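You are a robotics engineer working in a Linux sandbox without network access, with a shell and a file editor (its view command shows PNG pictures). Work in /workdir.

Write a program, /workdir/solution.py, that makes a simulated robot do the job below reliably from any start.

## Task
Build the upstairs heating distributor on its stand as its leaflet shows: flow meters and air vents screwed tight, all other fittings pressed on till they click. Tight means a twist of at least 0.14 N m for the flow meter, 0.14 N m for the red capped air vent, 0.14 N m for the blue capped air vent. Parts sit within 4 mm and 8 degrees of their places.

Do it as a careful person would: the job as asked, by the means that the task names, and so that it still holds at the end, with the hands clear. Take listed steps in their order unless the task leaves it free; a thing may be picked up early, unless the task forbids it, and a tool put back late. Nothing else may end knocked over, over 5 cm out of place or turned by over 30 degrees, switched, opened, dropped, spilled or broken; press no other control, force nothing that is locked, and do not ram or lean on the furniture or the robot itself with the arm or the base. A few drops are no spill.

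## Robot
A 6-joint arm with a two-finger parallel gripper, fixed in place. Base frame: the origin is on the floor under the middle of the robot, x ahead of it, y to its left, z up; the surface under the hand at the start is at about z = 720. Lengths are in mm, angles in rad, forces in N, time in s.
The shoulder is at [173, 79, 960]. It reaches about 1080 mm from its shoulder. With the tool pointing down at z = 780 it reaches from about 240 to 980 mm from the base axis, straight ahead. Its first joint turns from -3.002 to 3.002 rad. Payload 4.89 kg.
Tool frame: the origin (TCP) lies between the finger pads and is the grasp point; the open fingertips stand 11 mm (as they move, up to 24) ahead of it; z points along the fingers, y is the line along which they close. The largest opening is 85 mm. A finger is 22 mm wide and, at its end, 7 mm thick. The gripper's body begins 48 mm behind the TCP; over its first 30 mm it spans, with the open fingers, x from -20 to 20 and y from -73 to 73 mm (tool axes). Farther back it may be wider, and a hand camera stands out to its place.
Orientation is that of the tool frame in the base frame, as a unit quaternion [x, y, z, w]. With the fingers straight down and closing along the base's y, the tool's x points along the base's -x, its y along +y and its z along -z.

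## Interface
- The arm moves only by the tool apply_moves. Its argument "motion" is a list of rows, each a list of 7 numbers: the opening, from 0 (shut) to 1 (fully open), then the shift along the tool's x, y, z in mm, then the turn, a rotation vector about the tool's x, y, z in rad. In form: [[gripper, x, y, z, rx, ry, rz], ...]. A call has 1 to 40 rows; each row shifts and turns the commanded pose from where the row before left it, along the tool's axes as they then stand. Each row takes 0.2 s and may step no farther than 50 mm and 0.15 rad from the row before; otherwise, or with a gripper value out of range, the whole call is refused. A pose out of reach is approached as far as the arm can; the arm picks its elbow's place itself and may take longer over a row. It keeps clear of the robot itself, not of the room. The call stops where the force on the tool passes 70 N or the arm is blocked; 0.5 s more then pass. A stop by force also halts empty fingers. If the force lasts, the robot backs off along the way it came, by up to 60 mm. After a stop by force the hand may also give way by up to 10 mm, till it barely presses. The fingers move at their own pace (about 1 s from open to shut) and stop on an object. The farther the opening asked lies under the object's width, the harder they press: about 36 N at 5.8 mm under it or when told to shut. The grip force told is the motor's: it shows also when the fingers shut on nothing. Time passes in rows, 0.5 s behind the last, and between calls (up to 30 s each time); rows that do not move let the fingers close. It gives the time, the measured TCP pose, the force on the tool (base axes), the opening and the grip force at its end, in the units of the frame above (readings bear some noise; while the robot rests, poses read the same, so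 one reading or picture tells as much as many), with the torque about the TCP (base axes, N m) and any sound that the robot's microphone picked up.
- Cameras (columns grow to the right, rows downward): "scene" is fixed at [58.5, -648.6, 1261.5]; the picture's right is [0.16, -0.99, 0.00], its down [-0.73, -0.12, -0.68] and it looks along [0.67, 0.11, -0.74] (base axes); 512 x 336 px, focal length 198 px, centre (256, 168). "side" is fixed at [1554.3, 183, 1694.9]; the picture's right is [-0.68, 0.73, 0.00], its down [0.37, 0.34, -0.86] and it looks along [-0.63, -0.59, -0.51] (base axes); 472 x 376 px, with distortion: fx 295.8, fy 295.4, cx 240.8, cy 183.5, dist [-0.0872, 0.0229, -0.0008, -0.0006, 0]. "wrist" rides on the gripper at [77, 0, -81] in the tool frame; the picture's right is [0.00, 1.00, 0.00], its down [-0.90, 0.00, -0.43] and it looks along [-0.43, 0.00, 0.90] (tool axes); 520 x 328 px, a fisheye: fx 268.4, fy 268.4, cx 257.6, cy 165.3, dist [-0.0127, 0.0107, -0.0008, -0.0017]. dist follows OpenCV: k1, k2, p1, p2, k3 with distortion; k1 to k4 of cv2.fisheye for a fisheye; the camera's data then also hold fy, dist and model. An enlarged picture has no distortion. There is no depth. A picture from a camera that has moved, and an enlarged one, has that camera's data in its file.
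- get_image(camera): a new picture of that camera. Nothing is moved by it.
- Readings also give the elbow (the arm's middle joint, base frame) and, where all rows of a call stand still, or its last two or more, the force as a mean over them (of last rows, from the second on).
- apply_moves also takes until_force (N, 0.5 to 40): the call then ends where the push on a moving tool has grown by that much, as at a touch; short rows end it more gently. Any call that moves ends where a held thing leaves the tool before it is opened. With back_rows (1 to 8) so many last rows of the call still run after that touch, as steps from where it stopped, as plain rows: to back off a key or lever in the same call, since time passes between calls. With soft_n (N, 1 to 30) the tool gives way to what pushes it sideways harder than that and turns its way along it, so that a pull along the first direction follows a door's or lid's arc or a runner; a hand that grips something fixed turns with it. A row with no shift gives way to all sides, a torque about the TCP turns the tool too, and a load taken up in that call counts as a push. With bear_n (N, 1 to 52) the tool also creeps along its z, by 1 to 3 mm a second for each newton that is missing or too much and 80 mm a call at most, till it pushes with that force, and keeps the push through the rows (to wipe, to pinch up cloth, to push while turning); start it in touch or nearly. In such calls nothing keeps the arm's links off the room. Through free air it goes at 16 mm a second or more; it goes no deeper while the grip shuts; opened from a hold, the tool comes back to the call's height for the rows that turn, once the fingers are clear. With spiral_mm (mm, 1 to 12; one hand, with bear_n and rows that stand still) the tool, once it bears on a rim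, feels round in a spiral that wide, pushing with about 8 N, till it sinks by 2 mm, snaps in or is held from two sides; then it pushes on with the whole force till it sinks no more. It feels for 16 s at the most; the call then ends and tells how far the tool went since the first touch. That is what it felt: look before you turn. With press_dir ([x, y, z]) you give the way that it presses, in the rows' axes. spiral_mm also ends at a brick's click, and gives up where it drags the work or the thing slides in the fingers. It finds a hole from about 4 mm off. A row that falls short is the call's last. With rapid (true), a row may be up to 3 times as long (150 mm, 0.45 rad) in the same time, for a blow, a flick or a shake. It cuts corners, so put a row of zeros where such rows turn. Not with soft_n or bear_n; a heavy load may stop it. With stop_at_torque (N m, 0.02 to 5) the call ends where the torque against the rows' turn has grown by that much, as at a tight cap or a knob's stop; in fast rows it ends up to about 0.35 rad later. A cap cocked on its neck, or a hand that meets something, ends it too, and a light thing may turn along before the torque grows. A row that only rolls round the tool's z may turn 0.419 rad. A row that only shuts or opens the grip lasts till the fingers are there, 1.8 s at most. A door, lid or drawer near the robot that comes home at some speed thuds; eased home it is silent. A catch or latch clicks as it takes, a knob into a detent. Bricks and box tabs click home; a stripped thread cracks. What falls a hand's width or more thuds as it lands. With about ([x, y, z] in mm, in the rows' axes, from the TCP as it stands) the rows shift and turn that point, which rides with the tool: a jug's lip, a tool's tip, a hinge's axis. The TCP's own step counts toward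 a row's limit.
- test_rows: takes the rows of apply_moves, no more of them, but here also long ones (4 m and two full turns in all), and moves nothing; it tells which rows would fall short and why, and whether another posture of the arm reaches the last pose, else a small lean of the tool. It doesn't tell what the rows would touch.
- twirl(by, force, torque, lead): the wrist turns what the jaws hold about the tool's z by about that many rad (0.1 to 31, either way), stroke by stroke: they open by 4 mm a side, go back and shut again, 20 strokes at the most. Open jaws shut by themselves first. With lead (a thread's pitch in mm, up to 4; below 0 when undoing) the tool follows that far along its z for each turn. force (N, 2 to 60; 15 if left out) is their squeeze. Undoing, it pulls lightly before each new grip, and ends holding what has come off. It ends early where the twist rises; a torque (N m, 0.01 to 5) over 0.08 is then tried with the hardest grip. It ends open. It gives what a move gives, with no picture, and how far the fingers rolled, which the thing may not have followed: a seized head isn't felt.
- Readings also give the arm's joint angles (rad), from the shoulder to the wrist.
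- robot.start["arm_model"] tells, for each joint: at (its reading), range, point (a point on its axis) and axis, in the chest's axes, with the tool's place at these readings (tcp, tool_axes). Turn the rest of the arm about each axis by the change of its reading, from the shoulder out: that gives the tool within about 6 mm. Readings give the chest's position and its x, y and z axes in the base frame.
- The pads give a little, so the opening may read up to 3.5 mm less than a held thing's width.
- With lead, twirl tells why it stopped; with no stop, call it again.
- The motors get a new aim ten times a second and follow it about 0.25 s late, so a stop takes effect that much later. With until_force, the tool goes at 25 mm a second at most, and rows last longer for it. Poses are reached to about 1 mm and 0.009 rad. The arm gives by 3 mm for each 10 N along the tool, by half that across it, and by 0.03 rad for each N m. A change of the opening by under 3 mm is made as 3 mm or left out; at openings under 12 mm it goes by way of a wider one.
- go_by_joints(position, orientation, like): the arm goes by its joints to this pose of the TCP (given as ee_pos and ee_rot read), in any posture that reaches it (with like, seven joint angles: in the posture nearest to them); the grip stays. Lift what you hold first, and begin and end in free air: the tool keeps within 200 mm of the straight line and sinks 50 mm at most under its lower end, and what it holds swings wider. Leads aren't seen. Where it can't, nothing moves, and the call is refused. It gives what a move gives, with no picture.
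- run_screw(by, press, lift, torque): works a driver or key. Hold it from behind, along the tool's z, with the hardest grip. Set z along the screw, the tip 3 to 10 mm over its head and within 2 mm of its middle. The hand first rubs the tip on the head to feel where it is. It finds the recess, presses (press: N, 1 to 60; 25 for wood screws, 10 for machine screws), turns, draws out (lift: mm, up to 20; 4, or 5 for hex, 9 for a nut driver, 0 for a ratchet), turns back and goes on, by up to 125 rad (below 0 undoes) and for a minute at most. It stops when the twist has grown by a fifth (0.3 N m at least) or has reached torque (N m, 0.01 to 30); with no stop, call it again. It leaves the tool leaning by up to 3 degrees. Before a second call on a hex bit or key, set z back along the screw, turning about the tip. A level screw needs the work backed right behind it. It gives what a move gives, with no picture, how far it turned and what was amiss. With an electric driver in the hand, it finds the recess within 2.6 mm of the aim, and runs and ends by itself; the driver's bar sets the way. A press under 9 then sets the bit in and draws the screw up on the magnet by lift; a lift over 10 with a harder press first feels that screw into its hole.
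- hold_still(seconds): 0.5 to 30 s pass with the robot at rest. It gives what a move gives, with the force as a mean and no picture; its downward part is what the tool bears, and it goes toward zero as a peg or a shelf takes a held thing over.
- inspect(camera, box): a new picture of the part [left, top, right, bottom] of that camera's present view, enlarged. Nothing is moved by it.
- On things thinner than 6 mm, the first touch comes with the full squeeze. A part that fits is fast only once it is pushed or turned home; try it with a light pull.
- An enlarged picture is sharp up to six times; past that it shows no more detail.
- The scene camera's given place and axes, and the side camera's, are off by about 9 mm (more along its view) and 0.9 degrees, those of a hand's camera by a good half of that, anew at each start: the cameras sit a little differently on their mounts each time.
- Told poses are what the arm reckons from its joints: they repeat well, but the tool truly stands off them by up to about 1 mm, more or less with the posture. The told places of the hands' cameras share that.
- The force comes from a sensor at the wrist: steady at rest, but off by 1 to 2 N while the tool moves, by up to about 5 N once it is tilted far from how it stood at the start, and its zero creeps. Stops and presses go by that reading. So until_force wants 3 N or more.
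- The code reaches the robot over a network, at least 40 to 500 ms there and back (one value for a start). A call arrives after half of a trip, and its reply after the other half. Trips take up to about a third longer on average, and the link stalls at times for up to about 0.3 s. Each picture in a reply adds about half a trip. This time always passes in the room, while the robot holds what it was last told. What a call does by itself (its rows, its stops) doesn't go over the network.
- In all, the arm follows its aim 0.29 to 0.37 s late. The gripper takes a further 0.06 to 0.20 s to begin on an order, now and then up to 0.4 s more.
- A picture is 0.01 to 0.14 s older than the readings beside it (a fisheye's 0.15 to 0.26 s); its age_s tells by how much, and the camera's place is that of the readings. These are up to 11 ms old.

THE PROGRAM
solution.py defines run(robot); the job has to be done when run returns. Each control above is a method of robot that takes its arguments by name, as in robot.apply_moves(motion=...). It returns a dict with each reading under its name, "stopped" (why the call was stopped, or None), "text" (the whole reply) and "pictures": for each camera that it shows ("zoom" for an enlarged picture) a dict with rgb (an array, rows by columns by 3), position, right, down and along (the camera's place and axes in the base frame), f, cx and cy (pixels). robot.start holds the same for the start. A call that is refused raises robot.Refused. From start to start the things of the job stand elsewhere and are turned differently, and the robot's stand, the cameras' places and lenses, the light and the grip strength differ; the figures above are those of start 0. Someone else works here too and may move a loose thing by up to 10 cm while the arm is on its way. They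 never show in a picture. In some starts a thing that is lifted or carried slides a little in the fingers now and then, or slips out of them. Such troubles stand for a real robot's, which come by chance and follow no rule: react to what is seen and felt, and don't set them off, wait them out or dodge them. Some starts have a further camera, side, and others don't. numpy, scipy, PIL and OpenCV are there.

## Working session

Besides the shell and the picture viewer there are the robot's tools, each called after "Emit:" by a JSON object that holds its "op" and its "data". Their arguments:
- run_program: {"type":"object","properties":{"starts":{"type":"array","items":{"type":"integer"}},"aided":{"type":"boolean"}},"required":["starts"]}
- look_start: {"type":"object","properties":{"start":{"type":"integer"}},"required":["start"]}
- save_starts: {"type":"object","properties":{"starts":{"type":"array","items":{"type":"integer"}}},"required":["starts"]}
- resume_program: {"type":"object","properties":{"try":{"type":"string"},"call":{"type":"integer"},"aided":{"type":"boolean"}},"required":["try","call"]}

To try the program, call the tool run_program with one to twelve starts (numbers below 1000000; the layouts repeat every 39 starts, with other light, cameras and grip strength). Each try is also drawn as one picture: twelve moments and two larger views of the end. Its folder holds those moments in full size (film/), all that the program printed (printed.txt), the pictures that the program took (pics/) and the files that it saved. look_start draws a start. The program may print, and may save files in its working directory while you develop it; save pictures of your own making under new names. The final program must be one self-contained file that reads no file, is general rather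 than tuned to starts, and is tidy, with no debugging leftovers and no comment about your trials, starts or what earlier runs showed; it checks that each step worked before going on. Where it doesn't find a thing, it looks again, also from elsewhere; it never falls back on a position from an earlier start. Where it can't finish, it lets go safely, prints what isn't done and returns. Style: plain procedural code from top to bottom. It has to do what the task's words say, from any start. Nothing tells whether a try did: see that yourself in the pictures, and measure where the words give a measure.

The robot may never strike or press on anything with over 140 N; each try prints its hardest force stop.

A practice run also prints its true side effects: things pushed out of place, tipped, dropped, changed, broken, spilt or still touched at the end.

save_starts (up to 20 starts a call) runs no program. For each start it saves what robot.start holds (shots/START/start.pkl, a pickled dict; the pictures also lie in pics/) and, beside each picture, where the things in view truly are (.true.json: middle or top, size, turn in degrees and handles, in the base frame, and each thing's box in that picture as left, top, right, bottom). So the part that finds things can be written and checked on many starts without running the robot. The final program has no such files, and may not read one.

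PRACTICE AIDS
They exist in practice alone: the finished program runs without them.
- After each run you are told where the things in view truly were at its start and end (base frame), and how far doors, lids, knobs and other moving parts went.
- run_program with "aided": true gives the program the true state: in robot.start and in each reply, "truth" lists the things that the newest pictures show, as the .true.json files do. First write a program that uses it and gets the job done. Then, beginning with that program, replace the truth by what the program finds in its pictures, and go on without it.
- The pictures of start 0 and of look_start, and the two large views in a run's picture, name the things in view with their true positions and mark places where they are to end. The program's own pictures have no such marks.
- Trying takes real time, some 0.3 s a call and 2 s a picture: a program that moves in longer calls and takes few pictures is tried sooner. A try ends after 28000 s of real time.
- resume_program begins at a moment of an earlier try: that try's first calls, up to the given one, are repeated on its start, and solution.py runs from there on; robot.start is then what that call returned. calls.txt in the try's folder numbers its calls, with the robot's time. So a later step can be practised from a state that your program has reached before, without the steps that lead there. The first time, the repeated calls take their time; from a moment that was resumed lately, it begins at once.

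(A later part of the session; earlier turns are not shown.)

```bash
cd /workdir && cat src/c_vision.py src/d_motion.py
```

```text
# -------------------------------------------------------------------------------------------------------- vision

EDGE = 5


def new_view(picture):
    """A picture with its camera, its paints and the hand's pose and opening at the time."""
    told = np.eye(4)
    told[:3, :3] = Rotation.from_matrix(np.c_[picture['right'], picture['down'], picture['along']]).as_matrix()
    told[:3, 3] = picture['position']
    lens = np.array([[picture['f'], 0, picture['cx'] - .5], [0, picture['f'], picture['cy'] - .5], [0, 0, 1]])
    rgb = np.ascontiguousarray(picture['rgb'], np.uint8)
    paints = paints_of(rgb, picture['f'] / max(told[2, 3] - TOP, 100))
    return SimpleNamespace(rgb=rgb, told=told, lens=lens, paints=paints, tool=S.tool, width=S.width)


def paints_of(rgb, scale):
    """How much each pixel looks like each paint, from 0 to 100, judged against the green of the table near it."""
    smooth = cv2.GaussianBlur(rgb.astype(np.float32), (0, 0), .8)
    r, g, b = np.log(smooth + 6).transpose(2, 0, 1)
    green, warm = 2 * g - r - b, r - b
    glare = ramp(smooth[..., 0], 225, 240) * ramp(r - g, -.01, .01)
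    greenish = (green > .14) & (green < .55) & (g > 3.7) & (glare < .5)
    if S.tint is None:      # the table is the coolest of all that is greenish
        S.tint = [.25, np.quantile(np.append(warm[greenish], .15), .3), 5]
    table = greenish & (abs(warm - S.tint[1]) < .12)
    if table.mean() > .08:
        S.tint = [np.median(value[table]) for value in (green, warm, g)]
    window = (int(80 * scale),) * 2
    level = (cv2.blur(g * table, window) + .02 * S.tint[2]) / (cv2.blur(table.astype(np.float32), window) + .02)
    red = ramp(-green, .05, .22) * ramp(r - g, .06, .14)
    green, light = green / S.tint[0], g - level
    bright = np.maximum(ramp(light, .25, .4), glare)
    faded = S.tint[1] * (1 - bright)        # a colour cast fades where the picture is bright
    warm = warm - warm.clip(np.minimum(faded, S.tint[1]), np.maximum(faded, S.tint[1]))
    plain = (1 - ramp(abs(warm), .13, .26)) * (1 - red)
    neutral = plain * (1 - ramp(green - .15 * ramp(-light, .1, .4), .35, .7))
    dark = (1 - ramp(light, -1.05, -.7)) * (1 - ramp(abs(warm), .25, .45))
    paints = np.zeros(g.shape + (8,), np.float32)
    paints[..., GREEN] = (plain - neutral) * (1 - dark) * (1 - bright)
    paints[..., RED] = red
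    paints[..., BLUE] = ramp(-warm, .16, .36)
    paints[..., BRASS] = np.maximum(ramp(warm, .13, .26), glare * ramp(warm, -.04, .04)) * (1 - red)
    paints[..., WHITE] = np.maximum(neutral * (.6 * ramp(light, -.7, -.3) + .4 * ramp(light, 0, .2)), plain * bright)
    paints[..., GREY] = neutral * ramp(light, -1.2, -.8) * (1 - .6 * ramp(light, 0, .2))
    paints[..., BLACK] = np.maximum(neutral * (1 - ramp(light, -.35, -.1)), dark)
    paints[..., ANY] = .5 - .5 * paints[..., GREEN]
    return (100 * paints).astype(np.int8)


def camera(view):
    return view.told @ S.mount_fix


def pixels(view, points):
    seen = placed(inv(camera(view)), points) @ view.lens.T
    return seen[..., :2] / np.maximum(seen[..., 2:], 1)


def rays(view, uv):
    return unit(np.c_[uv, np.ones(len(uv))] @ inv(view.lens).T @ camera(view)[:3, :3].T)


def outline(view, solids, grow=0):
    """Which pixels of a view the solids cover."""
    mask = np.zeros(view.rgb.shape[:2], np.uint8)
    for corners, _ in solids:
        fill(mask, pixels(view, corners), 1)
    return cv2.dilate(mask, np.ones((2 * grow + 1, 2 * grow + 1), np.uint8)) > 0


def hand_outline(view):
    return outline(view, solids_of(hand_shape(view.width), view.tool), int(view.lens[0, 0] / 90))


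def sample(view, image, points):
    """An image's values at the pixels where a view sees the points (rows by columns by 3); 0 outside."""
    uv = pixels(view, points).astype(np.float32)
    return cv2.remap(image.astype(np.float32), uv[..., 0], uv[..., 1], cv2.INTER_LINEAR)


def edges_of(rgb, scale):
    """How much of an edge lies between each pixel and its neighbour below, and its neighbour to the right."""
    blur = max(.6, scale / 3)
    smooth = cv2.GaussianBlur(np.log(rgb + np.float32(25)), (0, 0), blur)
    down, right = (norm(np.diff(smooth, axis=axis, append=smooth.take([-1], axis)), axis=2) for axis in (0, 1))
    slope = np.hypot(down, right) + 1e-6
    strength = slope / (slope + .2 / (blur + .6)) - .2
    return strength * down / slope, strength * right / slope


def beyond_table(view):
    """Which pixels of a view look past the table's edge."""
    plane = (view.lens @ (inv(camera(view)) @ S.map_pose)[:3])[:, [0, 1, 3]] * (CELL, CELL, 1)
    return cv2.warpPerspective(S.table.astype(np.uint8), plane, view.rgb.shape[1::-1]) == 0


def evidence(view, shape, pose, others, margin):
    """The part of a view around a shape: its edges, and each pixel's gain if a paint covers what is expected there."""
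    corners = placed(pose, np.vstack([corners for corners, _ in shape]))
    eye = camera(view)[:3, 3]
    scale = view.lens[0, 0] / norm(corners.mean(0) - eye)
    uv = pixels(view, corners)
    size = np.array(view.rgb.shape[1::-1])
    low = np.clip(uv.min(0) - margin * scale, 0, size - 2).astype(int)
    high = np.clip(uv.max(0) + margin * scale, low + 2, size).astype(int)
    window = np.s_[low[1]:high[1], low[0]:high[0]]
    ground, floor = np.full(view.rgb.shape[:2], GREEN, np.uint8), corners[:, 2].min() + 13
    for solid, paint in sorted(others, key=top_of):
        if solid[:, 2].max() < floor:
            fill(ground, pixels(view, solid), paint)
    ground = ground[window][..., None]
    paints = view.paints[window].astype(np.int16)
    expected = np.take_along_axis(paints, ground, 2)
    gain = np.zeros(paints.shape[:2] + (9,), np.int16)
    gain[..., :ANY] = paints[..., :ANY] - expected - (100 - expected - paints[..., :ANY]).clip(0) // 4
    gain[..., ANY] = ((50 - 1.5 * expected) * (ground == GREEN))[..., 0]
    if others:
        unknown = beyond_table(view)[window] & (ground[..., 0] == GREEN)
        gain[unknown, WHITE:], paints[unknown] = 0, 0
    shown = ~(hand_outline(view) | outline(view, [solid for solid in others if top_of(solid) > floor], 1))[window]
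    own = sorted({paint for _, paint in shape} - {ANY, GREY})
    return SimpleNamespace(gain=(gain * shown[..., None]).ravel(), cells=np.arange(0, gain.size, 9).reshape(shown.shape),
                           edges=[edge * shown for edge in edges_of(view.rgb[window], scale)], shown=shown,
                           alike=(paints * (np.arange(8) != ground))[..., own].max(-1),
                           eye=eye, lens=view.lens @ inv(camera(view))[:3], low=low, scale=scale)


def drawing(patch, shape, pose):
    """The paints that a shape would show in a patch of a view; 8 where it doesn't reach."""
    image = np.full(patch.cells.shape, 8, np.uint8)
    lens, eye = patch.lens @ pose, (patch.eye - pose[:3, 3]) @ pose[:3, 2]
    for corners, paint in sorted(shape, key=lambda solid: -abs(solid[0][0, 2] + solid[0][-1, 2] - 2 * eye)):
        seen = corners @ lens[:, :3].T + lens[:, 3]
        fill(image, seen[:, :2] / seen[:, 2:] - patch.low, paint)
    return image


def score(patches, shape, pose):
    """How well a shape's paints and edges match the patches, in square millimetres."""
    total = 0
    for patch in patches:
        image = drawing(patch, shape, pose)
        down, right = patch.edges
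        edges = down[:-1][image[1:] != image[:-1]].sum() + right[:, :-1][image[:, 1:] != image[:, :-1]].sum()
        total += patch.gain.take(patch.cells + image).sum() / 100 / patch.scale ** 2 + EDGE * edges / patch.scale
    return total


def quality(patches, shape, pose):
    """How well a shape explains the views: inside its outline and round it, where its paints must end; up to 1 each."""
    inside, around, area = [np.zeros(1)], [np.zeros(1)], 0
    for patch in patches:
        image = drawing(patch, shape, pose)
        gap = cv2.distanceTransform((image == 8).astype(np.uint8), cv2.DIST_L2, 3) / patch.scale
        inside.append(patch.gain.take(patch.cells + image)[(image < ANY) & patch.shown])
        around.append(100 - patch.alike[(gap > 2) & (gap < 6) & patch.shown])
        area += (image < ANY).sum()
    inside, around = np.concatenate(inside), np.concatenate(around)
    return inside.sum() / max(len(inside), area / 2) / 100, around.mean() / 100


def fit(patches, shape, pose, step, finest, free=(0, 1, 5), axes=np.eye(3)):
    """Shifts (0, 1, 2) and turns (3, 4, 5) a shape along and about the axes till it matches the patches best."""
    corners = np.vstack([corners for corners, _ in shape])
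    centre, lever = (corners.min(0) + corners.max(0)) / 2, np.ptp(corners, axis=0).max() / 3
    best = score(patches, shape, pose)
    for _ in range(60):
        moved = False
        for way, sign in product(free, (1, -1)):
            trial = pose.copy()
            if way < 3:
                trial[:3, 3] += sign * step * axes[:, way]
            else:
                trial[:3, :3] = Rotation.from_rotvec(sign * step / lever * axes[:, way - 3]).as_matrix() @ pose[:3, :3]
                trial[:3, 3] += (pose - trial)[:3, :3] @ centre
            value = score(patches, shape, trial)
            if value > best:
                best, pose, moved = value, trial, True
        if not moved:
            step /= 2
            if step < finest:
                break
    return pose, best


def crossing(a, b, uv_a, uv_b):
    """Where the rays through matching pixels of two views come closest, and by how much they miss each other."""
    eye_a, eye_b, ray_a, ray_b = camera(a)[:3, 3], camera(b)[:3, 3], rays(a, uv_a), rays(b, uv_b)
    across = np.cross(ray_a, ray_b)
    square = (across ** 2).sum(1) + 1e-9
    along = (np.cross(eye_b - eye_a, ray_b) * across).sum(1) / square
    return eye_a + ray_a * along[:, None], across @ (eye_b - eye_a) / np.sqrt(square)


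def calibrate(views):
    """Finds how the camera truly sits on the wrist: rays to the same feature must meet, on the table if it lies there."""
    sift = cv2.SIFT_create(900, contrastThreshold=.012, enable_precise_upscale=True)
    features = [sift.detectAndCompute(cv2.cvtColor(view.rgb, cv2.COLOR_RGB2GRAY), (~hand_outline(view)).astype(np.uint8))
                for view in views]
    pairs = []
    for (a, (spots_a, looks_a)), (b, (spots_b, looks_b)) in combinations(zip(views, features), 2):
        if min(len(spots_a), len(spots_b)) < 20 or not 60 < norm((a.told - b.told)[:3, 3]) < 420:
            continue
        matches = [m for m, n in cv2.BFMatcher().knnMatch(looks_a, looks_b, k=2) if m.distance < .7 * n.distance]
        if len(matches) >= 12:
            uv_a = np.array([spots_a[m.queryIdx].pt for m in matches])
            uv_b = np.array([spots_b[m.trainIdx].pt for m in matches])
            points, miss = crossing(a, b, uv_a, uv_b)
            good = (abs(miss) < 25) & (points[:, 2] > TOP - 70) & (points[:, 2] < TOP + 280)
            pairs.append((a, b, uv_a[good], uv_b[good]))

    if not pairs:
        return np.inf

    def misses(fix, levelling):
        S.mount_fix = frame(*fix)
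        points, miss = map(np.concatenate, zip(*[crossing(*pair) for pair in pairs]))
        height = points[:, 2] - TOP
        return np.r_[miss, levelling * np.where(height < 6, height, height - 12.2).clip(-5, 5)]

    fix = np.zeros(6)
    for width, levelling in ((3, 0), (1, 0), (.4, .15)):
        fix = least_squares(misses, fix, loss='cauchy', f_scale=width, x_scale=[1, 1, 1, .003, .003, .003],
                            args=(levelling,), ftol=1e-5).x
    return np.median(abs(np.split(misses(fix, 0), 2)[0]))


def blobs(mask):
    """Middle, direction, length and width of each patch of a map."""
    count, labels = cv2.connectedComponents(mask.astype(np.uint8))
    found = []
    for label in range(1, count):
        points = np.argwhere(labels == label)[:, ::-1] * CELL
        if len(points) > 8:
            spread, axes = np.linalg.eigh(np.cov(points.T))
            found.append((points.mean(0), axes[:, 1], *np.sqrt(12 * spread[::-1].clip(0))))
    return found


def plane_under(view):
    """A grid of points under a view, at the height of the stand's board."""
    x, y = np.meshgrid(*camera(view)[:2, 3, None] + np.arange(-750, 750, CELL))
    return np.dstack([x, y, np.full(x.shape, TOP + 12)])


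def spot_stand(view):
    """The stand's rough pose from its red and its blue label, or None."""
    plane = plane_under(view)
    labels = []
    for paint in (RED, BLUE):
        mask = cv2.morphologyEx((sample(view, view.paints[..., paint], plane) > 25).astype(np.uint8),
                                cv2.MORPH_CLOSE, np.ones((7, 7), np.uint8))
        labels.append([(centre + plane[0, 0, :2], way) for centre, way, length, width in blobs(mask)
                       if 45 < length < 100 and width < 32])
    best, stand = .35, None
    for (red, red_way), (blue, blue_way) in product(*labels):
        across = unit(red - blue)
        if abs(norm(red - blue) - 83) < 12 and abs(across @ red_way) + abs(across @ blue_way) < .4:
            pose = frame(*(red - 12 * across), TOP, np.arctan2(-across[0], across[1]))
            patches = [evidence(view, STAND, pose, [], 30)]
            pose = fit(patches, STAND, pose, 4, 1)[0]
            if quality(patches, STAND, pose)[0] > best:
                best, stand = quality(patches, STAND, pose)[0], pose
    return stand


def fit_bar(kind, pose, views, free):
    """A bar's pose by the rings and studs of its ports, and how well they match."""
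    ports = SHAPES[kind][:8]
    patches = [evidence(view, ports, pose, [], 16) for view in views]
    pose = fit(patches, ports, pose, 2, .05, free, pose[:3, :3])[0]
    return pose, quality(patches, ports, pose)[0]


def spot_bar(kind, views):
    """A loose bar's pose from its row of four rings, which lie 50 mm apart at their true height, or None."""
    shape, paint = SHAPES[kind], RED if kind == 'flow bar' else BLUE
    guesses = []
    for view, height in product(views, (46, 70, 95, 120)):
        mask = cv2.morphologyEx((sample(view, view.paints[..., paint], S.grid + height * UP) > 40).astype(np.uint8),
                                cv2.MORPH_CLOSE, np.ones((5, 5), np.uint8))
        rings = np.array([centre for centre, _, length, _ in blobs(mask) if 14 < length < 42]).reshape(-1, 2)
        for a, b in combinations(rings, 2):
            if abs(norm(a - b) - 150) < 7 and all(norm(rings - (a + (b - a) * k / 3), axis=1).min() < 8 for k in (1, 2)):
                guesses += [S.map_pose @ frame(*(a + b) / 2, height - 34, np.arctan2(*way[::-1])) for way in (a - b, b - a)]
    views = best_views(views, np.median([pose[:3, 3] for pose in guesses], 0) + 34 * UP, 4) if guesses else []
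    if not views:
        return None
    patches = [evidence(view, shape, frame(*guesses[0][:3, 3]), [], 260) for view in views]
    guesses = sorted(guesses, key=lambda guess: -score(patches, shape, guess))[:4]
    pose = max((fit(patches, shape, guess, 4, 1, (0, 1, 2, 4, 5), guess[:3, :3]) for guess in guesses), key=lambda found: found[1])[0]
< truncated lines 295-328 >
...ones((7, 7), np.uint8)) > 0))
    return eye_a[:3, 3] + (np.c_[u, v, np.ones(len(u))] @ inv(lens).T * (330 * baseline / shift[v, u])[:, None]) @ axes.T


def bare_table(view, points):
    """For each point (rows by columns by 3), whether the view sees the table's green through it."""
    return sample(view, cv2.erode(((view.paints[..., GREEN] > 75) & ~hand_outline(view)).astype(np.uint8),
                                  np.ones((2, 2), np.uint8)), points) > .99


def map_clutter(views):
    """Maps the height of all that stands on the table, and where the table is bare."""
    heights = [np.zeros(S.grid.shape[:2], np.float32)] * 2
    for a, b in zip(views, views[1:]):
        if 50 < norm((a.told - b.told)[:3, 3]) < 190 and norm(turn_between(a.told, b.told)) < .7:
            points = stereo_points(a, b)
            points = points[(points[:, 2] > TOP + 6) & (points[:, 2] < TOP + 330)]
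            points = np.resize(points, (len(points) // 100 + 1, 100, 3))
            points = points[sum(bare_table(view, points) for view in views) == 0]
            heights.append(np.zeros_like(heights[0]))
            np.maximum.at(heights[-1], cells_of(points), points[:, 2] - TOP)
    near = [cv2.dilate(height, np.ones((3, 3), np.uint8)) for height in heights]
    agreed = [height * (sum((abs(other - height) < 6 + height / 15) & (other > 0) for other in near) >= 2) for height in heights]
    S.clutter = cv2.morphologyEx(np.max(agreed, 0), cv2.MORPH_CLOSE, np.ones((3, 3), np.uint8))
    tall = cv2.morphologyEx(S.clutter * (S.clutter > 70), cv2.MORPH_CLOSE, np.ones((13, 13), np.uint8))
    S.bare = sum(bare_table(view, S.grid) for view in views) >= 1
    S.bare = cv2.morphologyEx(S.bare.astype(np.uint8), cv2.MORPH_CLOSE, np.ones((3, 3), np.uint8)) > 0
    patches = cv2.connectedComponents(cv2.erode(S.bare.astype(np.uint8), np.ones((5, 5), np.uint8)))[1]
    table = np.zeros(S.bare.shape, np.uint8)
    fill(table, np.argwhere((patches > 0) & (np.bincount(patches.ravel())[patches] > 1500))[:, ::-1], 1)
    S.table = table > 0
    S.bare &= S.table
    S.clutter = np.max([S.clutter, tall, np.float32(25) * (S.table & ~S.bare)], 0)
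    S.clutter[(gap_to(height_map(solids_of(STAND, S.stand)) > 0) < 10) & (S.clutter < 110)] = 0
    S.clutter[distance_out(S.grid) < 215] = 0


def seeds(views, paint):
    """Points over the table where the views show a lump of a paint, with bare table near it and nothing known on it."""
    total, weight, green = np.zeros((3,) + S.grid.shape[:2], np.float32)
    plane = np.dstack([S.grid[..., :2], level_under(S.grid) + 20])
    solids = known_solids()[1:]
    for view in views:
        shown = ~hand_outline(view) & ~outline(view, solids)
        trust = sample(view, shown, plane) * unit(camera(view)[:3, 3] - plane)[..., 2] ** 16
        total += trust * sample(view, view.paints[..., paint], plane)
        green += trust * sample(view, np.maximum(view.paints[..., GREEN], view.paints[..., BRASS]), plane)
        weight += trust
    lumps = cv2.GaussianBlur(total / (weight + 1e-4), (0, 0), 6 / CELL)
    peaks = (lumps > 20) & (lumps == cv2.dilate(lumps, np.ones((11, 11), np.uint8))) & (S.clutter < 70)
    peaks &= (cv2.blur(green, (33, 33)) > 25 * cv2.blur(weight, (33, 33))) & (gap_to(S.table) < 15)
    peaks &= norm(plane - S.stand[:3, 3], axis=-1) < 680
    return plane[peaks]


def anchor_of(kind):
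    """The middle of the paint by which a kind is spotted, in its own axes."""
    paint = next(paint for paint, kinds in SEED_PAINTS.items() if kind in kinds)
    return np.mean([corners.mean(0) for corners, own in SHAPES[kind] if own == paint], 0)


def match_part(kind, seed, views, others, likely=None):
    """The resting pose of a kind that fits the views best near a seed. A likely pitch wins a close contest."""
    shape, pitches = SHAPES[kind], PITCHES[family(kind)]
    likely = pitches[0] if likely is None else likely
    level = level_under([seed])[0]
    patches = [evidence(view, shape, resting(kind, *seed[:2], 0, 0, level), others, 40) for view in views]
    fits = []
    for pitch in pitches:
        spins = 1 if pitch % np.pi == 0 and family(kind) not in ('clip', 'handle') else 16
        guesses = resting(kind, 0, 0, np.arange(spins) * np.pi / 8, pitch, level)
        guesses[:, :2, 3] += seed[:2] - placed(guesses, [anchor_of(kind)])[:, 0, :2]
        usual = abs(pitch - likely) < .1
        for guess in sorted(guesses, key=lambda guess: -score(patches, shape, guess))[:4 if usual else 2]:
            pose, value = fit(patches, shape, guess, 3, .7)
            fits.append((value * (1 if usual else .9), len(fits), pose))
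    pose, value = fit(patches, shape, max(fits)[2], .7, .12)
    (inside, around), value = quality(patches, shape, pose), value / len(views)
    trust = (min(value / 1300, 1) + inside + 4 * around - 2) * (inside > .2) * (around > .7)
    return SimpleNamespace(kind=kind, pose=pose, score=value, trust=trust, views=len(views), quality=(inside, around))


def match_on_seat(part, seat, views):
    """The pose that fits the views best for a fitting that stands on or over a seat, and how well it fits."""
    shape = SHAPES[part.kind]
    patches = [evidence(view, shape, seat, known_solids(part), 20) for view in views]
    pose = fit(patches, shape, seat @ frame(z=3), 2, .2, (0, 1, 2))[0]
    return pose, quality(patches, shape, pose)[0] * (norm((pose - seat)[:2, 3]) < 6)


PITCHES = {'clip': (0, np.pi / 2, np.pi), 'vent': (np.pi / 2, 0), 'meter': (np.pi / 2, 0, 102 * DEG), 'actuator': (np.pi / 2, 0),
           'handle': (np.pi / 2, 0, np.pi), 'dial': (0, np.pi / 2, np.pi, 64 * DEG)}
SEED_PAINTS = {RED: ('meter', 'red vent', 'red handle'), BLUE: ('blue vent', 'blue handle'), BLACK: ('clip',),
               WHITE: ('actuator', 'red dial', 'blue dial')}


def along_needle(kind, pose, views):
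    """A part's pose; that of an upright dial is turned so that its x runs along its red needle."""
    if family(kind) != 'dial' or pose[2, 2] < .9:
        return pose
    turns, radii = np.meshgrid(np.arange(360) * DEG, np.arange(4, 12))
    face = placed(pose, np.dstack([radii * np.cos(turns), radii * np.sin(turns), np.full(radii.shape, 28)]))
    red = sum(sample(view, (view.rgb[..., 0] + 9.) / (view.rgb[..., 1] + 9.), face) for view in views).sum(0)
    return pose @ frame(yaw=np.convolve(np.tile(red, 3), np.hanning(15), 'same')[360:720].argmax() * DEG)


def spot_fittings(views, wary):
    """Gives poses to the missing fittings that the views show. Wary, it asks more where a close look has found none."""
    missing = [part for part in S.parts if part.pose is None]
    others, found = known_solids(), []
    for paint, kinds in SEED_PAINTS.items():
        kinds = [kind for kind in kinds if any(part.kind == kind for part in missing)]
        for seed in seeds(views, paint) if kinds else []:
            near = best_views(views, seed, 3)
            found += [match_part(kind, seed, near, others) for kind in kinds if near]
    distinct, beside_tall = [], gap_to(S.clutter > 150) < 15
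    for match in sorted(found, key=lambda match: -match.score):
        doubt = .3 * sum(norm(middle(match) - place) < 25 for place in S.refuted)
        if (match.trust > 2.5 + wary * doubt and not beside_tall[cells_of(middle(match))]
                and all(norm(middle(match) - middle(other)) > 22 for other in distinct)):
            match.trust -= doubt + .4 * (match.views == 1) + ramp(norm((match.pose - S.stand)[:3, 3]), 450, 650)
            distinct.append(match)
    for match in sorted(distinct, key=lambda match: -match.trust):
        for part in missing:
            if part.kind == match.kind and part.pose is None:
                part.pose = match.pose
                break
    return distinct


# -------------------------------------------------------------------------------------------------------- motion

def note(reply, aim=None):
    """Keeps a reply's readings, and the pose that the next rows start from. Raises if the load is gone."""
    S.reply, S.width = reply, reply['width']
    S.heard += ' '.join(line for line in reply['text'].splitlines() if line.startswith('heard'))
    S.tool = frame(*reply['ee_pos'])
    S.tool[:3, :3] = Rotation.from_quat(reply['ee_rot']).as_matrix()
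    S.aim = S.tool.copy()
    if aim is not None and not reply['stopped']:
        S.aim[:3, :3] = S.tool[:3, :3] @ Rotation.from_rotvec(turn_between(S.tool, aim).clip(-.007, .007)).as_matrix()
        S.aim[:3, 3] += (aim - S.tool)[:3, 3].clip(-.7, .7)
    if S.held and (S.width < S.opening + 2.5 or 'left the tool' in (reply['stopped'] or '')):
        part, S.held = S.held, None
        part.pose, part.last_seen = None, S.tool[:3, 3]
        raise RuntimeError(f'the {part.kind} left the fingers')


def follow(poses, **options):
    """Moves the tool through the poses and tells whether something stopped it."""
    for first in range(0, len(poses), 40):
        batch = poses[first:first + 40]
        steps = inv(np.concatenate([[S.aim], batch[:-1]])) @ batch
        rows = np.c_[np.full(len(batch), S.opening / 85), steps[:, :3, 3], Rotation.from_matrix(steps[:, :3, :3]).as_rotvec()]
        note(S.robot.apply_moves(motion=rows.tolist(), **options), None if 'bear_n' in options else batch[-1])
        if S.reply['stopped'] or hindered():
            return True
    return False


def hindered():
    """Whether the arm's links met something in the last call, or its reach ended."""
    return any(sign in S.reply['text'] for sign in ('leant on', 'blocked', 'out of reach'))


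def move_freely(poses):
    """Follows a way through free air. If something is in it, the arm goes back along it a little and raises."""
    way = np.concatenate([[S.aim], poses])
    if follow(poses) or norm((S.tool - poses[-1])[:3, 3]) > 6:
        reached = norm((way - S.tool)[:, :3] * (100, 100, 100, 1), axis=(1, 2)).argmin()
        follow(in_steps(posture_of(np.concatenate([[S.aim], way[:max(reached, 1)][::-1][:4]])), 47, .14))
        raise RuntimeError('something was in the way of the arm')


def grip(opening):
    S.opening = min(opening, 85)
    follow(S.aim[None])


def sweep(goal):
    """Goes directly to a pose, where nothing can be in the way."""
    move_freely(in_steps(posture_of(np.array([S.aim, goal])), 47, .14))


def travel(goal):
    """Goes to a pose on a way that is clear of all that is mapped."""
    S.heading_for = goal
    map_room()
    load = placed(S.hold, load_points(S.held.kind)) if S.held else None
    chain = route(S.aim, goal, max(S.width, S.opening), load)
    if chain is None:
        raise RuntimeError('there is no clear way for the arm')
    move_freely(in_steps(chain, 47, .14))


def way_up(tools):
    """The steepest direction along the faces of the pads."""
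    closing = tools[..., :3, 1]
    return unit(UP - closing * closing[..., 2:])


def backed_off(tools, distance):
    poses = tools + np.zeros(np.shape(distance) + (1, 1))
    poses[..., :3, 3] += np.asarray(distance)[..., None] * way_up(tools)
    return poses


def back_off(distance):
    """Rises along the faces of the pads, gently at first, as far as the arm reaches."""
    poses = backed_off(S.aim, np.r_[3, 9, np.arange(20, distance - 5, 20), distance])
    reached = np.logical_and.accumulate(span_of(posture_of(poses)) < 815)
    if reached[0] and follow(poses[reached]):
        raise RuntimeError('the hand could not rise')


def height_over(goal):
    return (S.tool - goal)[:3, 3] @ way_up(goal)


def lower(goal, force, careful, beyond=0.):
    """Lowers the tool to a pose and beyond, the last part slowly, till the force grows. Tells how far above it ends."""
    above = (S.aim - goal)[:3, 3] @ way_up(goal)
    heights = np.r_[np.arange(above - 5, careful, -8), np.arange(min(careful, above - 1.5), -beyond, -1.5), -beyond]
    stopped = follow(backed_off(goal, heights), until_force=force)
    if hindered():
        raise RuntimeError('the arm could not go down')
    S.aim = backed_off(goal, height_over(goal) if stopped else -beyond)
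    return height_over(goal)


def aiming(eye, target, heading):
    """The tool pose that puts the camera at an eye, looking at a target, with the picture's top toward a heading."""
    along, heading = np.broadcast_arrays(unit(target - eye), np.stack([np.cos(heading), np.sin(heading), 0 * heading], -1))
    right = unit(np.cross(along, heading))
    pose = frame(np.zeros(along.shape[:-1]))
    pose[..., :3, :] = np.stack([right, np.cross(along, right), along, eye + 0 * along], -1)
    return pose @ inv(LENS)


def picture(half):
    """An enlarged picture of the middle of the wrist camera's view, once the arm has settled."""
    time.sleep(.5)
    box = [258 - half, max(165 - half, 0), 258 + half, min(165 + half, 328)]
    return new_view(S.robot.inspect(camera='wrist', box=box)['pictures']['zoom'])


def view_from(eye, target, heading, half):
    """A view from high over the table; the eye moves toward the robot or away from it as far as the arm needs."""
    inward = unit((SHOULDER - eye) * (1, 1, 0))
    eyes = eye + np.array(sorted(range(-200, 700, 10), key=abs))[:, None, None] * inward
    postures = posture_of(aiming(eyes, target, heading + np.array([0, .2, -.2])).reshape(-1, 4, 4))
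    postures[:, 0] = postures[:, 0].clip(*HEADINGS)
    sweep(tool_at(postures[np.argmax(within_reach(postures) & (span_of(postures) < 797))]))
    return picture(half)


def viewpoint(point, distance, like, slant):
    """The best tool pose to see a point from a distance, at about a slant and turned about like another, or None."""
    slants, sides, headings = np.meshgrid(np.array([0, 13, 25, 38, 50]) * DEG, *[np.arange(16) * np.pi / 8] * 2)
    ways = frame(yaw=sides.ravel(), pitch=slants.ravel())[:, :3, 2]
    tools = aiming(point + distance * ways, point, headings.ravel())
    sight = point + np.linspace(45, distance, 30)[:, None, None] * ways
    cost = (abs(slants.ravel() / DEG - slant) / 15 + Rotation.from_matrix((inv(like) @ tools)[:, :3, :3]).magnitude()
            + .3 * abs(posture_of(tools)[:, 5] - posture_of(like)[5]) + 4 * (1 - ramp(room_at(sight).min(0), 0, 25)))
    gaps = clearance(tools, 85)
    cost += 4 * (1 - ramp(gaps, 8, 30)) + 99 * (gaps < 8) + ramp(span_of(posture_of(tools)), 770, 813)
    cost += 2 * shunned(tools)
    return tools[cost.argmin()] if cost.min() < 99 else None


def look_at(point, distance, half, like=None, slant=25):
    """A close view of a point, from farther off if the hand has no room."""
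    S.opening = 85
    map_room()
    for farther in (0, 60, 120, 200):
        tool = viewpoint(point, distance + farther, S.aim if like is None else like, slant)
        if tool is not None:
            travel(tool)
            view = picture(half)
            bare = bare_table(view, S.grid) & S.table & (S.clutter < 70)
            S.clutter[bare], S.bare[bare] = 0, True
            return view
    raise RuntimeError('the camera gets no close view')
```

```bash
cd /workdir && sed -n 290,332p src/c_vision.py; cat src/e_plan.py
```

```text
    if not views:
        return None
    patches = [evidence(view, shape, frame(*guesses[0][:3, 3]), [], 260) for view in views]
    guesses = sorted(guesses, key=lambda guess: -score(patches, shape, guess))[:4]
    pose = max((fit(patches, shape, guess, 4, 1, (0, 1, 2, 4, 5), guess[:3, :3]) for guess in guesses), key=lambda found: found[1])[0]
    level = frame(*pose[:3, 3], np.arctan2(pose[1, 0], pose[0, 0]))
    pose, match = max(fit_bar(kind, level, views, (0, 1, 2, 5)), fit_bar(kind, pose, views, range(6)),
                      key=lambda found: found[1] + .1 * (found[0][2, 2] > .9999))
    return pose if match > .17 else None


def best_views(views, point, count):
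    """The views that show a point most closely and steeply, clear of the hand and of the picture's edges."""
    ranked = []
    for view in views:
        ray = camera(view)[:3, 3] - point
        uv = pixels(view, point + 35 * np.array([[0, 0, 0], [1, 0, 0], [-1, 0, 0], [0, 1, 0], [0, -1, 0]])).astype(int)
        if (uv >= 0).all() and (uv < view.rgb.shape[1::-1]).all() and not hand_outline(view)[uv[:, 1], uv[:, 0]].any():
            line = point + np.linspace(.2, .8, 25)[:, None] * ray
            if (line[:, 2] - TOP > S.clutter[cells_of(line)]).all():
                ranked.append((unit(ray)[2] ** 3 * np.sqrt(view.lens[0, 0] / norm(ray)), len(ranked), view))
    return [view for _, _, view in sorted(ranked, reverse=True)[:count]]


def stereo_points(a, b):
    """The surface points that two neighbouring views agree on."""
    eye_a, eye_b = camera(a), camera(b)
    baseline, right = norm((eye_b - eye_a)[:3, 3]), unit((eye_b - eye_a)[:3, 3])
    down = unit(np.cross((eye_a + eye_b)[:3, 2], right))
    axes = np.c_[right, down, np.cross(right, down)]
    lens = np.array([[330, 0, 540], [0, 330, 330], [0, 0, 1.]])
    images = [cv2.warpPerspective(view.rgb * ~hand_outline(view)[..., None],
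                                  lens @ axes.T @ eye[:3, :3] @ inv(view.lens), (880, 660))
              for view, eye in ((a, eye_a), (b, eye_b))]
    matcher = cv2.StereoSGBM_create(0, 16 * int(baseline / 9.6 + 1), 5, P1=600, P2=3200, disp12MaxDiff=1, preFilterCap=31,
                                    uniquenessRatio=12, speckleWindowSize=200, speckleRange=2,
                                    mode=cv2.STEREO_SGBM_MODE_SGBM_3WAY)
    shift = matcher.compute(*images) / 16
    v, u = np.nonzero((shift > 20) & (cv2.erode(images[0].max(2), np.ones((7, 7), np.uint8)) > 0))
    return eye_a[:3, 3] + (np.c_[u, v, np.ones(len(u))] @ inv(lens).T * (330 * baseline / shift[v, u])[:, None]) @ axes.T


def bare_table(view, points):


# ------------------------------------------------------------------------------------------------------ planning

# Where the pads can take each family: the pinch's pose (it closes along its y), its width, the spins about the
# part's axis that it allows, how far the fingertips may go past it, and what it costs. Parts go on by a free one.
ALL_ROUND, BOTH_WAYS = np.arange(24) * 15 * DEG, np.array([0, np.pi])
PINCHES = {
    'bar': [(frame(-35, 0, 16), 32, BOTH_WAYS, (2, 8), 0)],
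    'clip': [(frame(z=14), 55, BOTH_WAYS, (2, 6, 10), 0), (frame(z=18, yaw=np.pi / 2), 20, BOTH_WAYS, (3, 7), 3)],
    'vent': [(frame(z=25), 30, ALL_ROUND, (2, 6, 12), 0), (frame(z=25, roll=np.pi / 2), 50, BOTH_WAYS, (2, 7), 3)],
    'meter': [(frame(z=21), 26, ALL_ROUND, (1,), 0), (frame(z=21), 26, ALL_ROUND, (6,), -1),
              (frame(z=29, roll=np.pi / 2), 58, BOTH_WAYS, (2, 7), 3)],
    'actuator': [(frame(z=29), 40, ALL_ROUND, (2, 7, 12), 0), (frame(z=25.75, roll=np.pi / 2), 51.5, BOTH_WAYS, (4, 10), 3)],
    'handle': [(frame(z=15), 54, BOTH_WAYS, (-2, 2, 7), 0), (frame(z=9, yaw=np.pi / 2), 19, BOTH_WAYS, (1, 5), 0),
               (frame(z=8, roll=np.pi / 2), 16, BOTH_WAYS, (2, 6), 3)],
    'dial': [(frame(z=21), 37.5, ALL_ROUND, (2, 8), 0), (frame(z=14, roll=np.pi / 2), 28, BOTH_WAYS, (2, 8), 3)],
}
SCREWED = ('vent', 'meter')
STANDOFF = 60


def access_cost(tools, width, spare):
    """What it costs to come down to each pose with the fingers open by some spare, and to leave again."""
    gaps = clearance(tools, width)
    for height in (0, 15, 35, STANDOFF):
        alive = gaps > -1
        if alive.any():
            gaps[alive] = np.minimum(gaps[alive], clearance(backed_off(tools[alive], height), width + spare))
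    lean = np.arccos(-tools[:, 2, 2].clip(-1, 1)) / (45 * DEG)
    stretch = ramp(span_of(posture_of(tools)), 760, 813)
    cost = 6 * (1 - ramp(gaps, 0, 12)) ** 2 + 25 * (gaps < 1.5) + lean ** 2 + 2 * stretch ** 2 + 3 * shunned(tools)
    return np.where(gaps > -1, cost, np.inf)


def pinches_for(kind, pose):
    """The ways to take a part from above at a pose, whatever lies round it. Their poses are in the part's axes."""
    grasps = []
    for pinch, width, spins, depths, extra in PINCHES[family(kind)]:
        spin, swing, depth = (a.ravel() for a in np.meshgrid(spins, np.arange(-24, 24) * 7.5 * DEG, depths))
        poses = frame(yaw=spin) @ pinch if family(kind) != 'bar' else pinch @ frame(yaw=spin)
        poses = poses @ frame(pitch=swing) @ DOWN @ frame(z=depth - finger_reach(width))
        tools = pose @ poses
        tilt = abs(tools[:, 2, 1])
        costs = extra + .25 * (max(depths) - depth) + 25 * tilt ** 2
        grasps += [SimpleNamespace(pose=poses[i], width=width, free=not extra, swing=abs(swing[i]), cost=costs[i])
                   for i in np.flatnonzero((tools[:, 2, 2] < -np.cos(65 * DEG)) & (tilt < .55))]
    return grasps


def grasps_of(part):
    """The ways to take a part where it is, the cheapest first; none if it lies under something."""
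    points = placed(part.pose, (load_points(part.kind) + MIDDLE[part.kind] / 4) / 1.25)
    if S.heights[cells_of(points)].max() > points[:, 2].max() - TOP + 15:
        return []
    grasps = pinches_for(part.kind, part.pose)
    for width in {grasp.width for grasp in grasps}:
        alike = [grasp for grasp in grasps if grasp.width == width]
        tools = part.pose @ np.array([grasp.pose for grasp in alike])
        for grasp, wide, narrow in zip(alike, access_cost(tools, width, 16), access_cost(tools, width, 9) + 1.5):
            grasp.cost, grasp.spare = grasp.cost + min(wide, narrow), 16 if wide < narrow else 9
    return sorted((grasp for grasp in grasps if grasp.cost < np.inf), key=lambda grasp: grasp.cost)


def free_spots(part):
    """Places of bare table with room round them, near a part and the stand, and what each costs."""
    site = gap_to(height_map(planned_solids(SEATS)) > 0) < 20
    points, gap = S.grid[::4, ::4], gap_to(~S.bare | site | (S.heights > 0))[::4, ::4]
    reach = distance_out(points)
    cost = (norm(points - middle(part), axis=-1) / 250 + norm(points - S.stand[:3, 3], axis=-1) / 400
            + 8 * (1 - ramp(gap, 20, 80)) ** 2 + ((reach - 780).clip(0) / 60) ** 2 + ((480 - reach).clip(0) / 60) ** 2)
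    cost[gap < 32] = np.inf
    spots = []
    while len(spots) < 16 and cost.min() < np.inf:
        spot = points.reshape(-1, 3)[cost.argmin()]
        spots.append((*spot[:2], cost.min()))
        cost[norm(points - spot, axis=-1) < 55] = np.inf
    return np.reshape(spots, (-1, 3))


def onward_cost(kind, goals):
    """What it costs at each of several poses, alike but for place and turn, to take a part for its next move."""
    upright = resting(kind, 0, 0, 0, 0)
    most = 1 if goals[0, 2, 2] > .9 else 61
    grasps = [grasp for grasp in pinches_for(kind, goals[0]) if grasp.free and grasp.swing < most * DEG
              and off_table(np.array([goals[0], upright]) @ grasp.pose, grasp.width + 12).all()]
    grasps = sorted(grasps, key=lambda grasp: grasp.cost)[:16]
    costs = [access_cost(goals @ grasp.pose, grasp.width, 12) + (grasp.swing / (45 * DEG)) ** 2 for grasp in grasps]
    return np.min(costs + [np.full(len(goals), 40.)], 0)


def cheapest(part, grasps, goals, goal_costs, final):
    """The cheapest move of a part to one of the goals by one of the grasps, or None."""
    best = None
    for grasp in grasps:
        bound = best.cost if best else np.inf
        tools = goals @ grasp.pose
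        hopeful = np.flatnonzero((grasp.cost + goal_costs < bound) & (tools[:, 2, 2] < -np.cos(65 * DEG)))
        if len(hopeful):
            rolls = abs(posture_of(tools[hopeful])[:, 5] - posture_of(part.pose @ grasp.pose)[5])
            costs = grasp.cost + goal_costs[hopeful] + access_cost(tools[hopeful], grasp.width, 9) + .15 * rolls
            if costs.min() < bound:
                best = SimpleNamespace(part=part, grasp=grasp, goal=goals[hopeful[costs.argmin()]], cost=costs.min(), final=final)
    return best


def plan(part, seat=None):
    """A part's next move: onto a seat if it stands upright, else to a free spot, nearer to upright if possible."""
    map_room(part)
    kind, grasps, upright = family(part.kind), grasps_of(part), part.pose[2, 2] > .9
    if seat is not None and (upright or kind == 'bar'):
        spins = {'bar': [0], 'dial': [0], 'clip': BOTH_WAYS, 'handle': BOTH_WAYS}.get(kind, ALL_ROUND)
        most = 1 if kind in SCREWED else 46 if kind == 'bar' else 16
        fitting = [grasp for grasp in grasps if grasp.free and grasp.swing < most * DEG]
        move = cheapest(part, fitting, seat @ frame(yaw=spins), np.zeros(len(spins)), True)
        if move:
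            return move
    spots = free_spots(part)
    if kind == 'bar' or not len(spots) or not grasps:
        return None
    x, y, cost = np.repeat(spots, 12, 0).T
    yaw = np.tile(ALL_ROUND[::2], len(spots))
    options = [(resting(part.kind, x, y, yaw, 0), 10)]
    if part.pose[2, 2] < -.7:
        options = [(resting(part.kind, x, y, yaw, pitch), 20) for pitch in (np.pi / 2, -np.pi / 2)]
    if not upright:
        level = placed(part.pose, CORNERS[part.kind])[:, 2].min()
        options.append((frame(x, y, TOP, yaw) @ frame(*-middle(part)[:2], -level) @ part.pose, 28))
    moves = []
    for goals, extra in options:
        if not moves or min(move.cost for move in moves) > extra + cost.min():
            moves += filter(None, [cheapest(part, grasps, goals, extra + cost + onward_cost(part.kind, goals), False)])
    return min(moves, key=lambda move: move.cost, default=None)


def hemmed_in(part):
    """Whether a loose fitting will be hard to take once all that comes before its turn is on the stand."""
    turn = max(index for index, seat in enumerate(SEATS) if seat[0] == part.kind)
    planned = planned_solids(SEATS[:turn])
    if family(part.kind) == 'bar' or gap_to(height_map(planned) > 0)[cells_of(middle(part))] > 80:
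        return False
    map_room(part, planned=planned)
    return not any(grasp.cost < (8 if part.pose[2, 2] > .9 else 5) for grasp in grasps_of(part))


def out_of_reach(part):
    """Whether a loose fitting lies so far off that the arm gets no good hold of it."""
    if family(part.kind) == 'bar' or distance_out(middle(part)) < 950:
        return False
    map_room(part)
    return not any(grasp.cost < 12 for grasp in grasps_of(part))


def best_stroke(part, hold):
    """The best way to draw a fitting nearer with the side of a held bar, whose far end dips down beside it."""
    slants, centre = np.r_[-70:-19:10, 20:71:10] * DEG, middle(part)
    options = np.meshgrid(slants, (0, 20 * DEG), np.array([9, 16, 24]) * DEG, (-242, 174), (55, 85, 115, 150))
    slant, veer, dip, end, length = (a.ravel() for a in options)
    side, yaw = np.sign(slant), np.arctan2(*(centre - SHOULDER)[1::-1]) + slant
    bar = (frame(*centre[:2], TOP, yaw) @ frame(42 - 45 * dip, -52 * side, 4, 0, dip)
           @ frame(yaw=np.pi * (end < 0)) @ frame(-end))
    way, shares = frame(yaw=yaw + side * (np.pi / 2 + veer))[:, :3, 0], np.linspace(0, 1, 7)[:, None, None]
    tools = frame(*np.moveaxis(shares * (length[:, None] + 18) * way, -1, 0)) @ bar @ inv(hold)
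    load = placed(hold, load_points('return bar'))
    gaps = clearance(np.concatenate([tools, backed_off(tools[[0, -1]], STANDOFF)]), 32, load).min(0)
    track = centre + shares[2:] * length[:, None] * way
    room = np.minimum(room_at(track), gap_to(~S.table)[cells_of(track)]).min(0)
    cost = (6 * (1 - ramp(gaps, 0, 15)) ** 2 + 8 * (1 - ramp(room, 15, 45)) ** 2 + length / 50 + 15 * dip ** 2 + 2 * veer
            + (distance_out(track[-1]) - 945).clip(0) / 5)
    cost[(gaps < 2) | (room < 15)] = np.inf
    return SimpleNamespace(cost=cost.min(), tools=tools[:, cost.argmin()], end=track[-1, cost.argmin()])


def plan_raking(bar, part):
    """The best way to take a bar out of its cradles to draw a fitting nearer with it, or None."""
    map_room(bar)
    grasps = {(grasp.pose[0, 2].round(2), grasp.pose[1, 1].round()): grasp for grasp in grasps_of(bar)[::-1]
              if grasp.swing < 46 * DEG and grasp.cost < 8}
    map_room(bar, part)
    moves = [SimpleNamespace(part=bar, grasp=grasp, cost=grasp.cost + best_stroke(part, inv(grasp.pose)).cost)
             for grasp in grasps.values()]
    return min((move for move in moves if move.cost < np.inf), key=lambda move: move.cost, default=None)
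```

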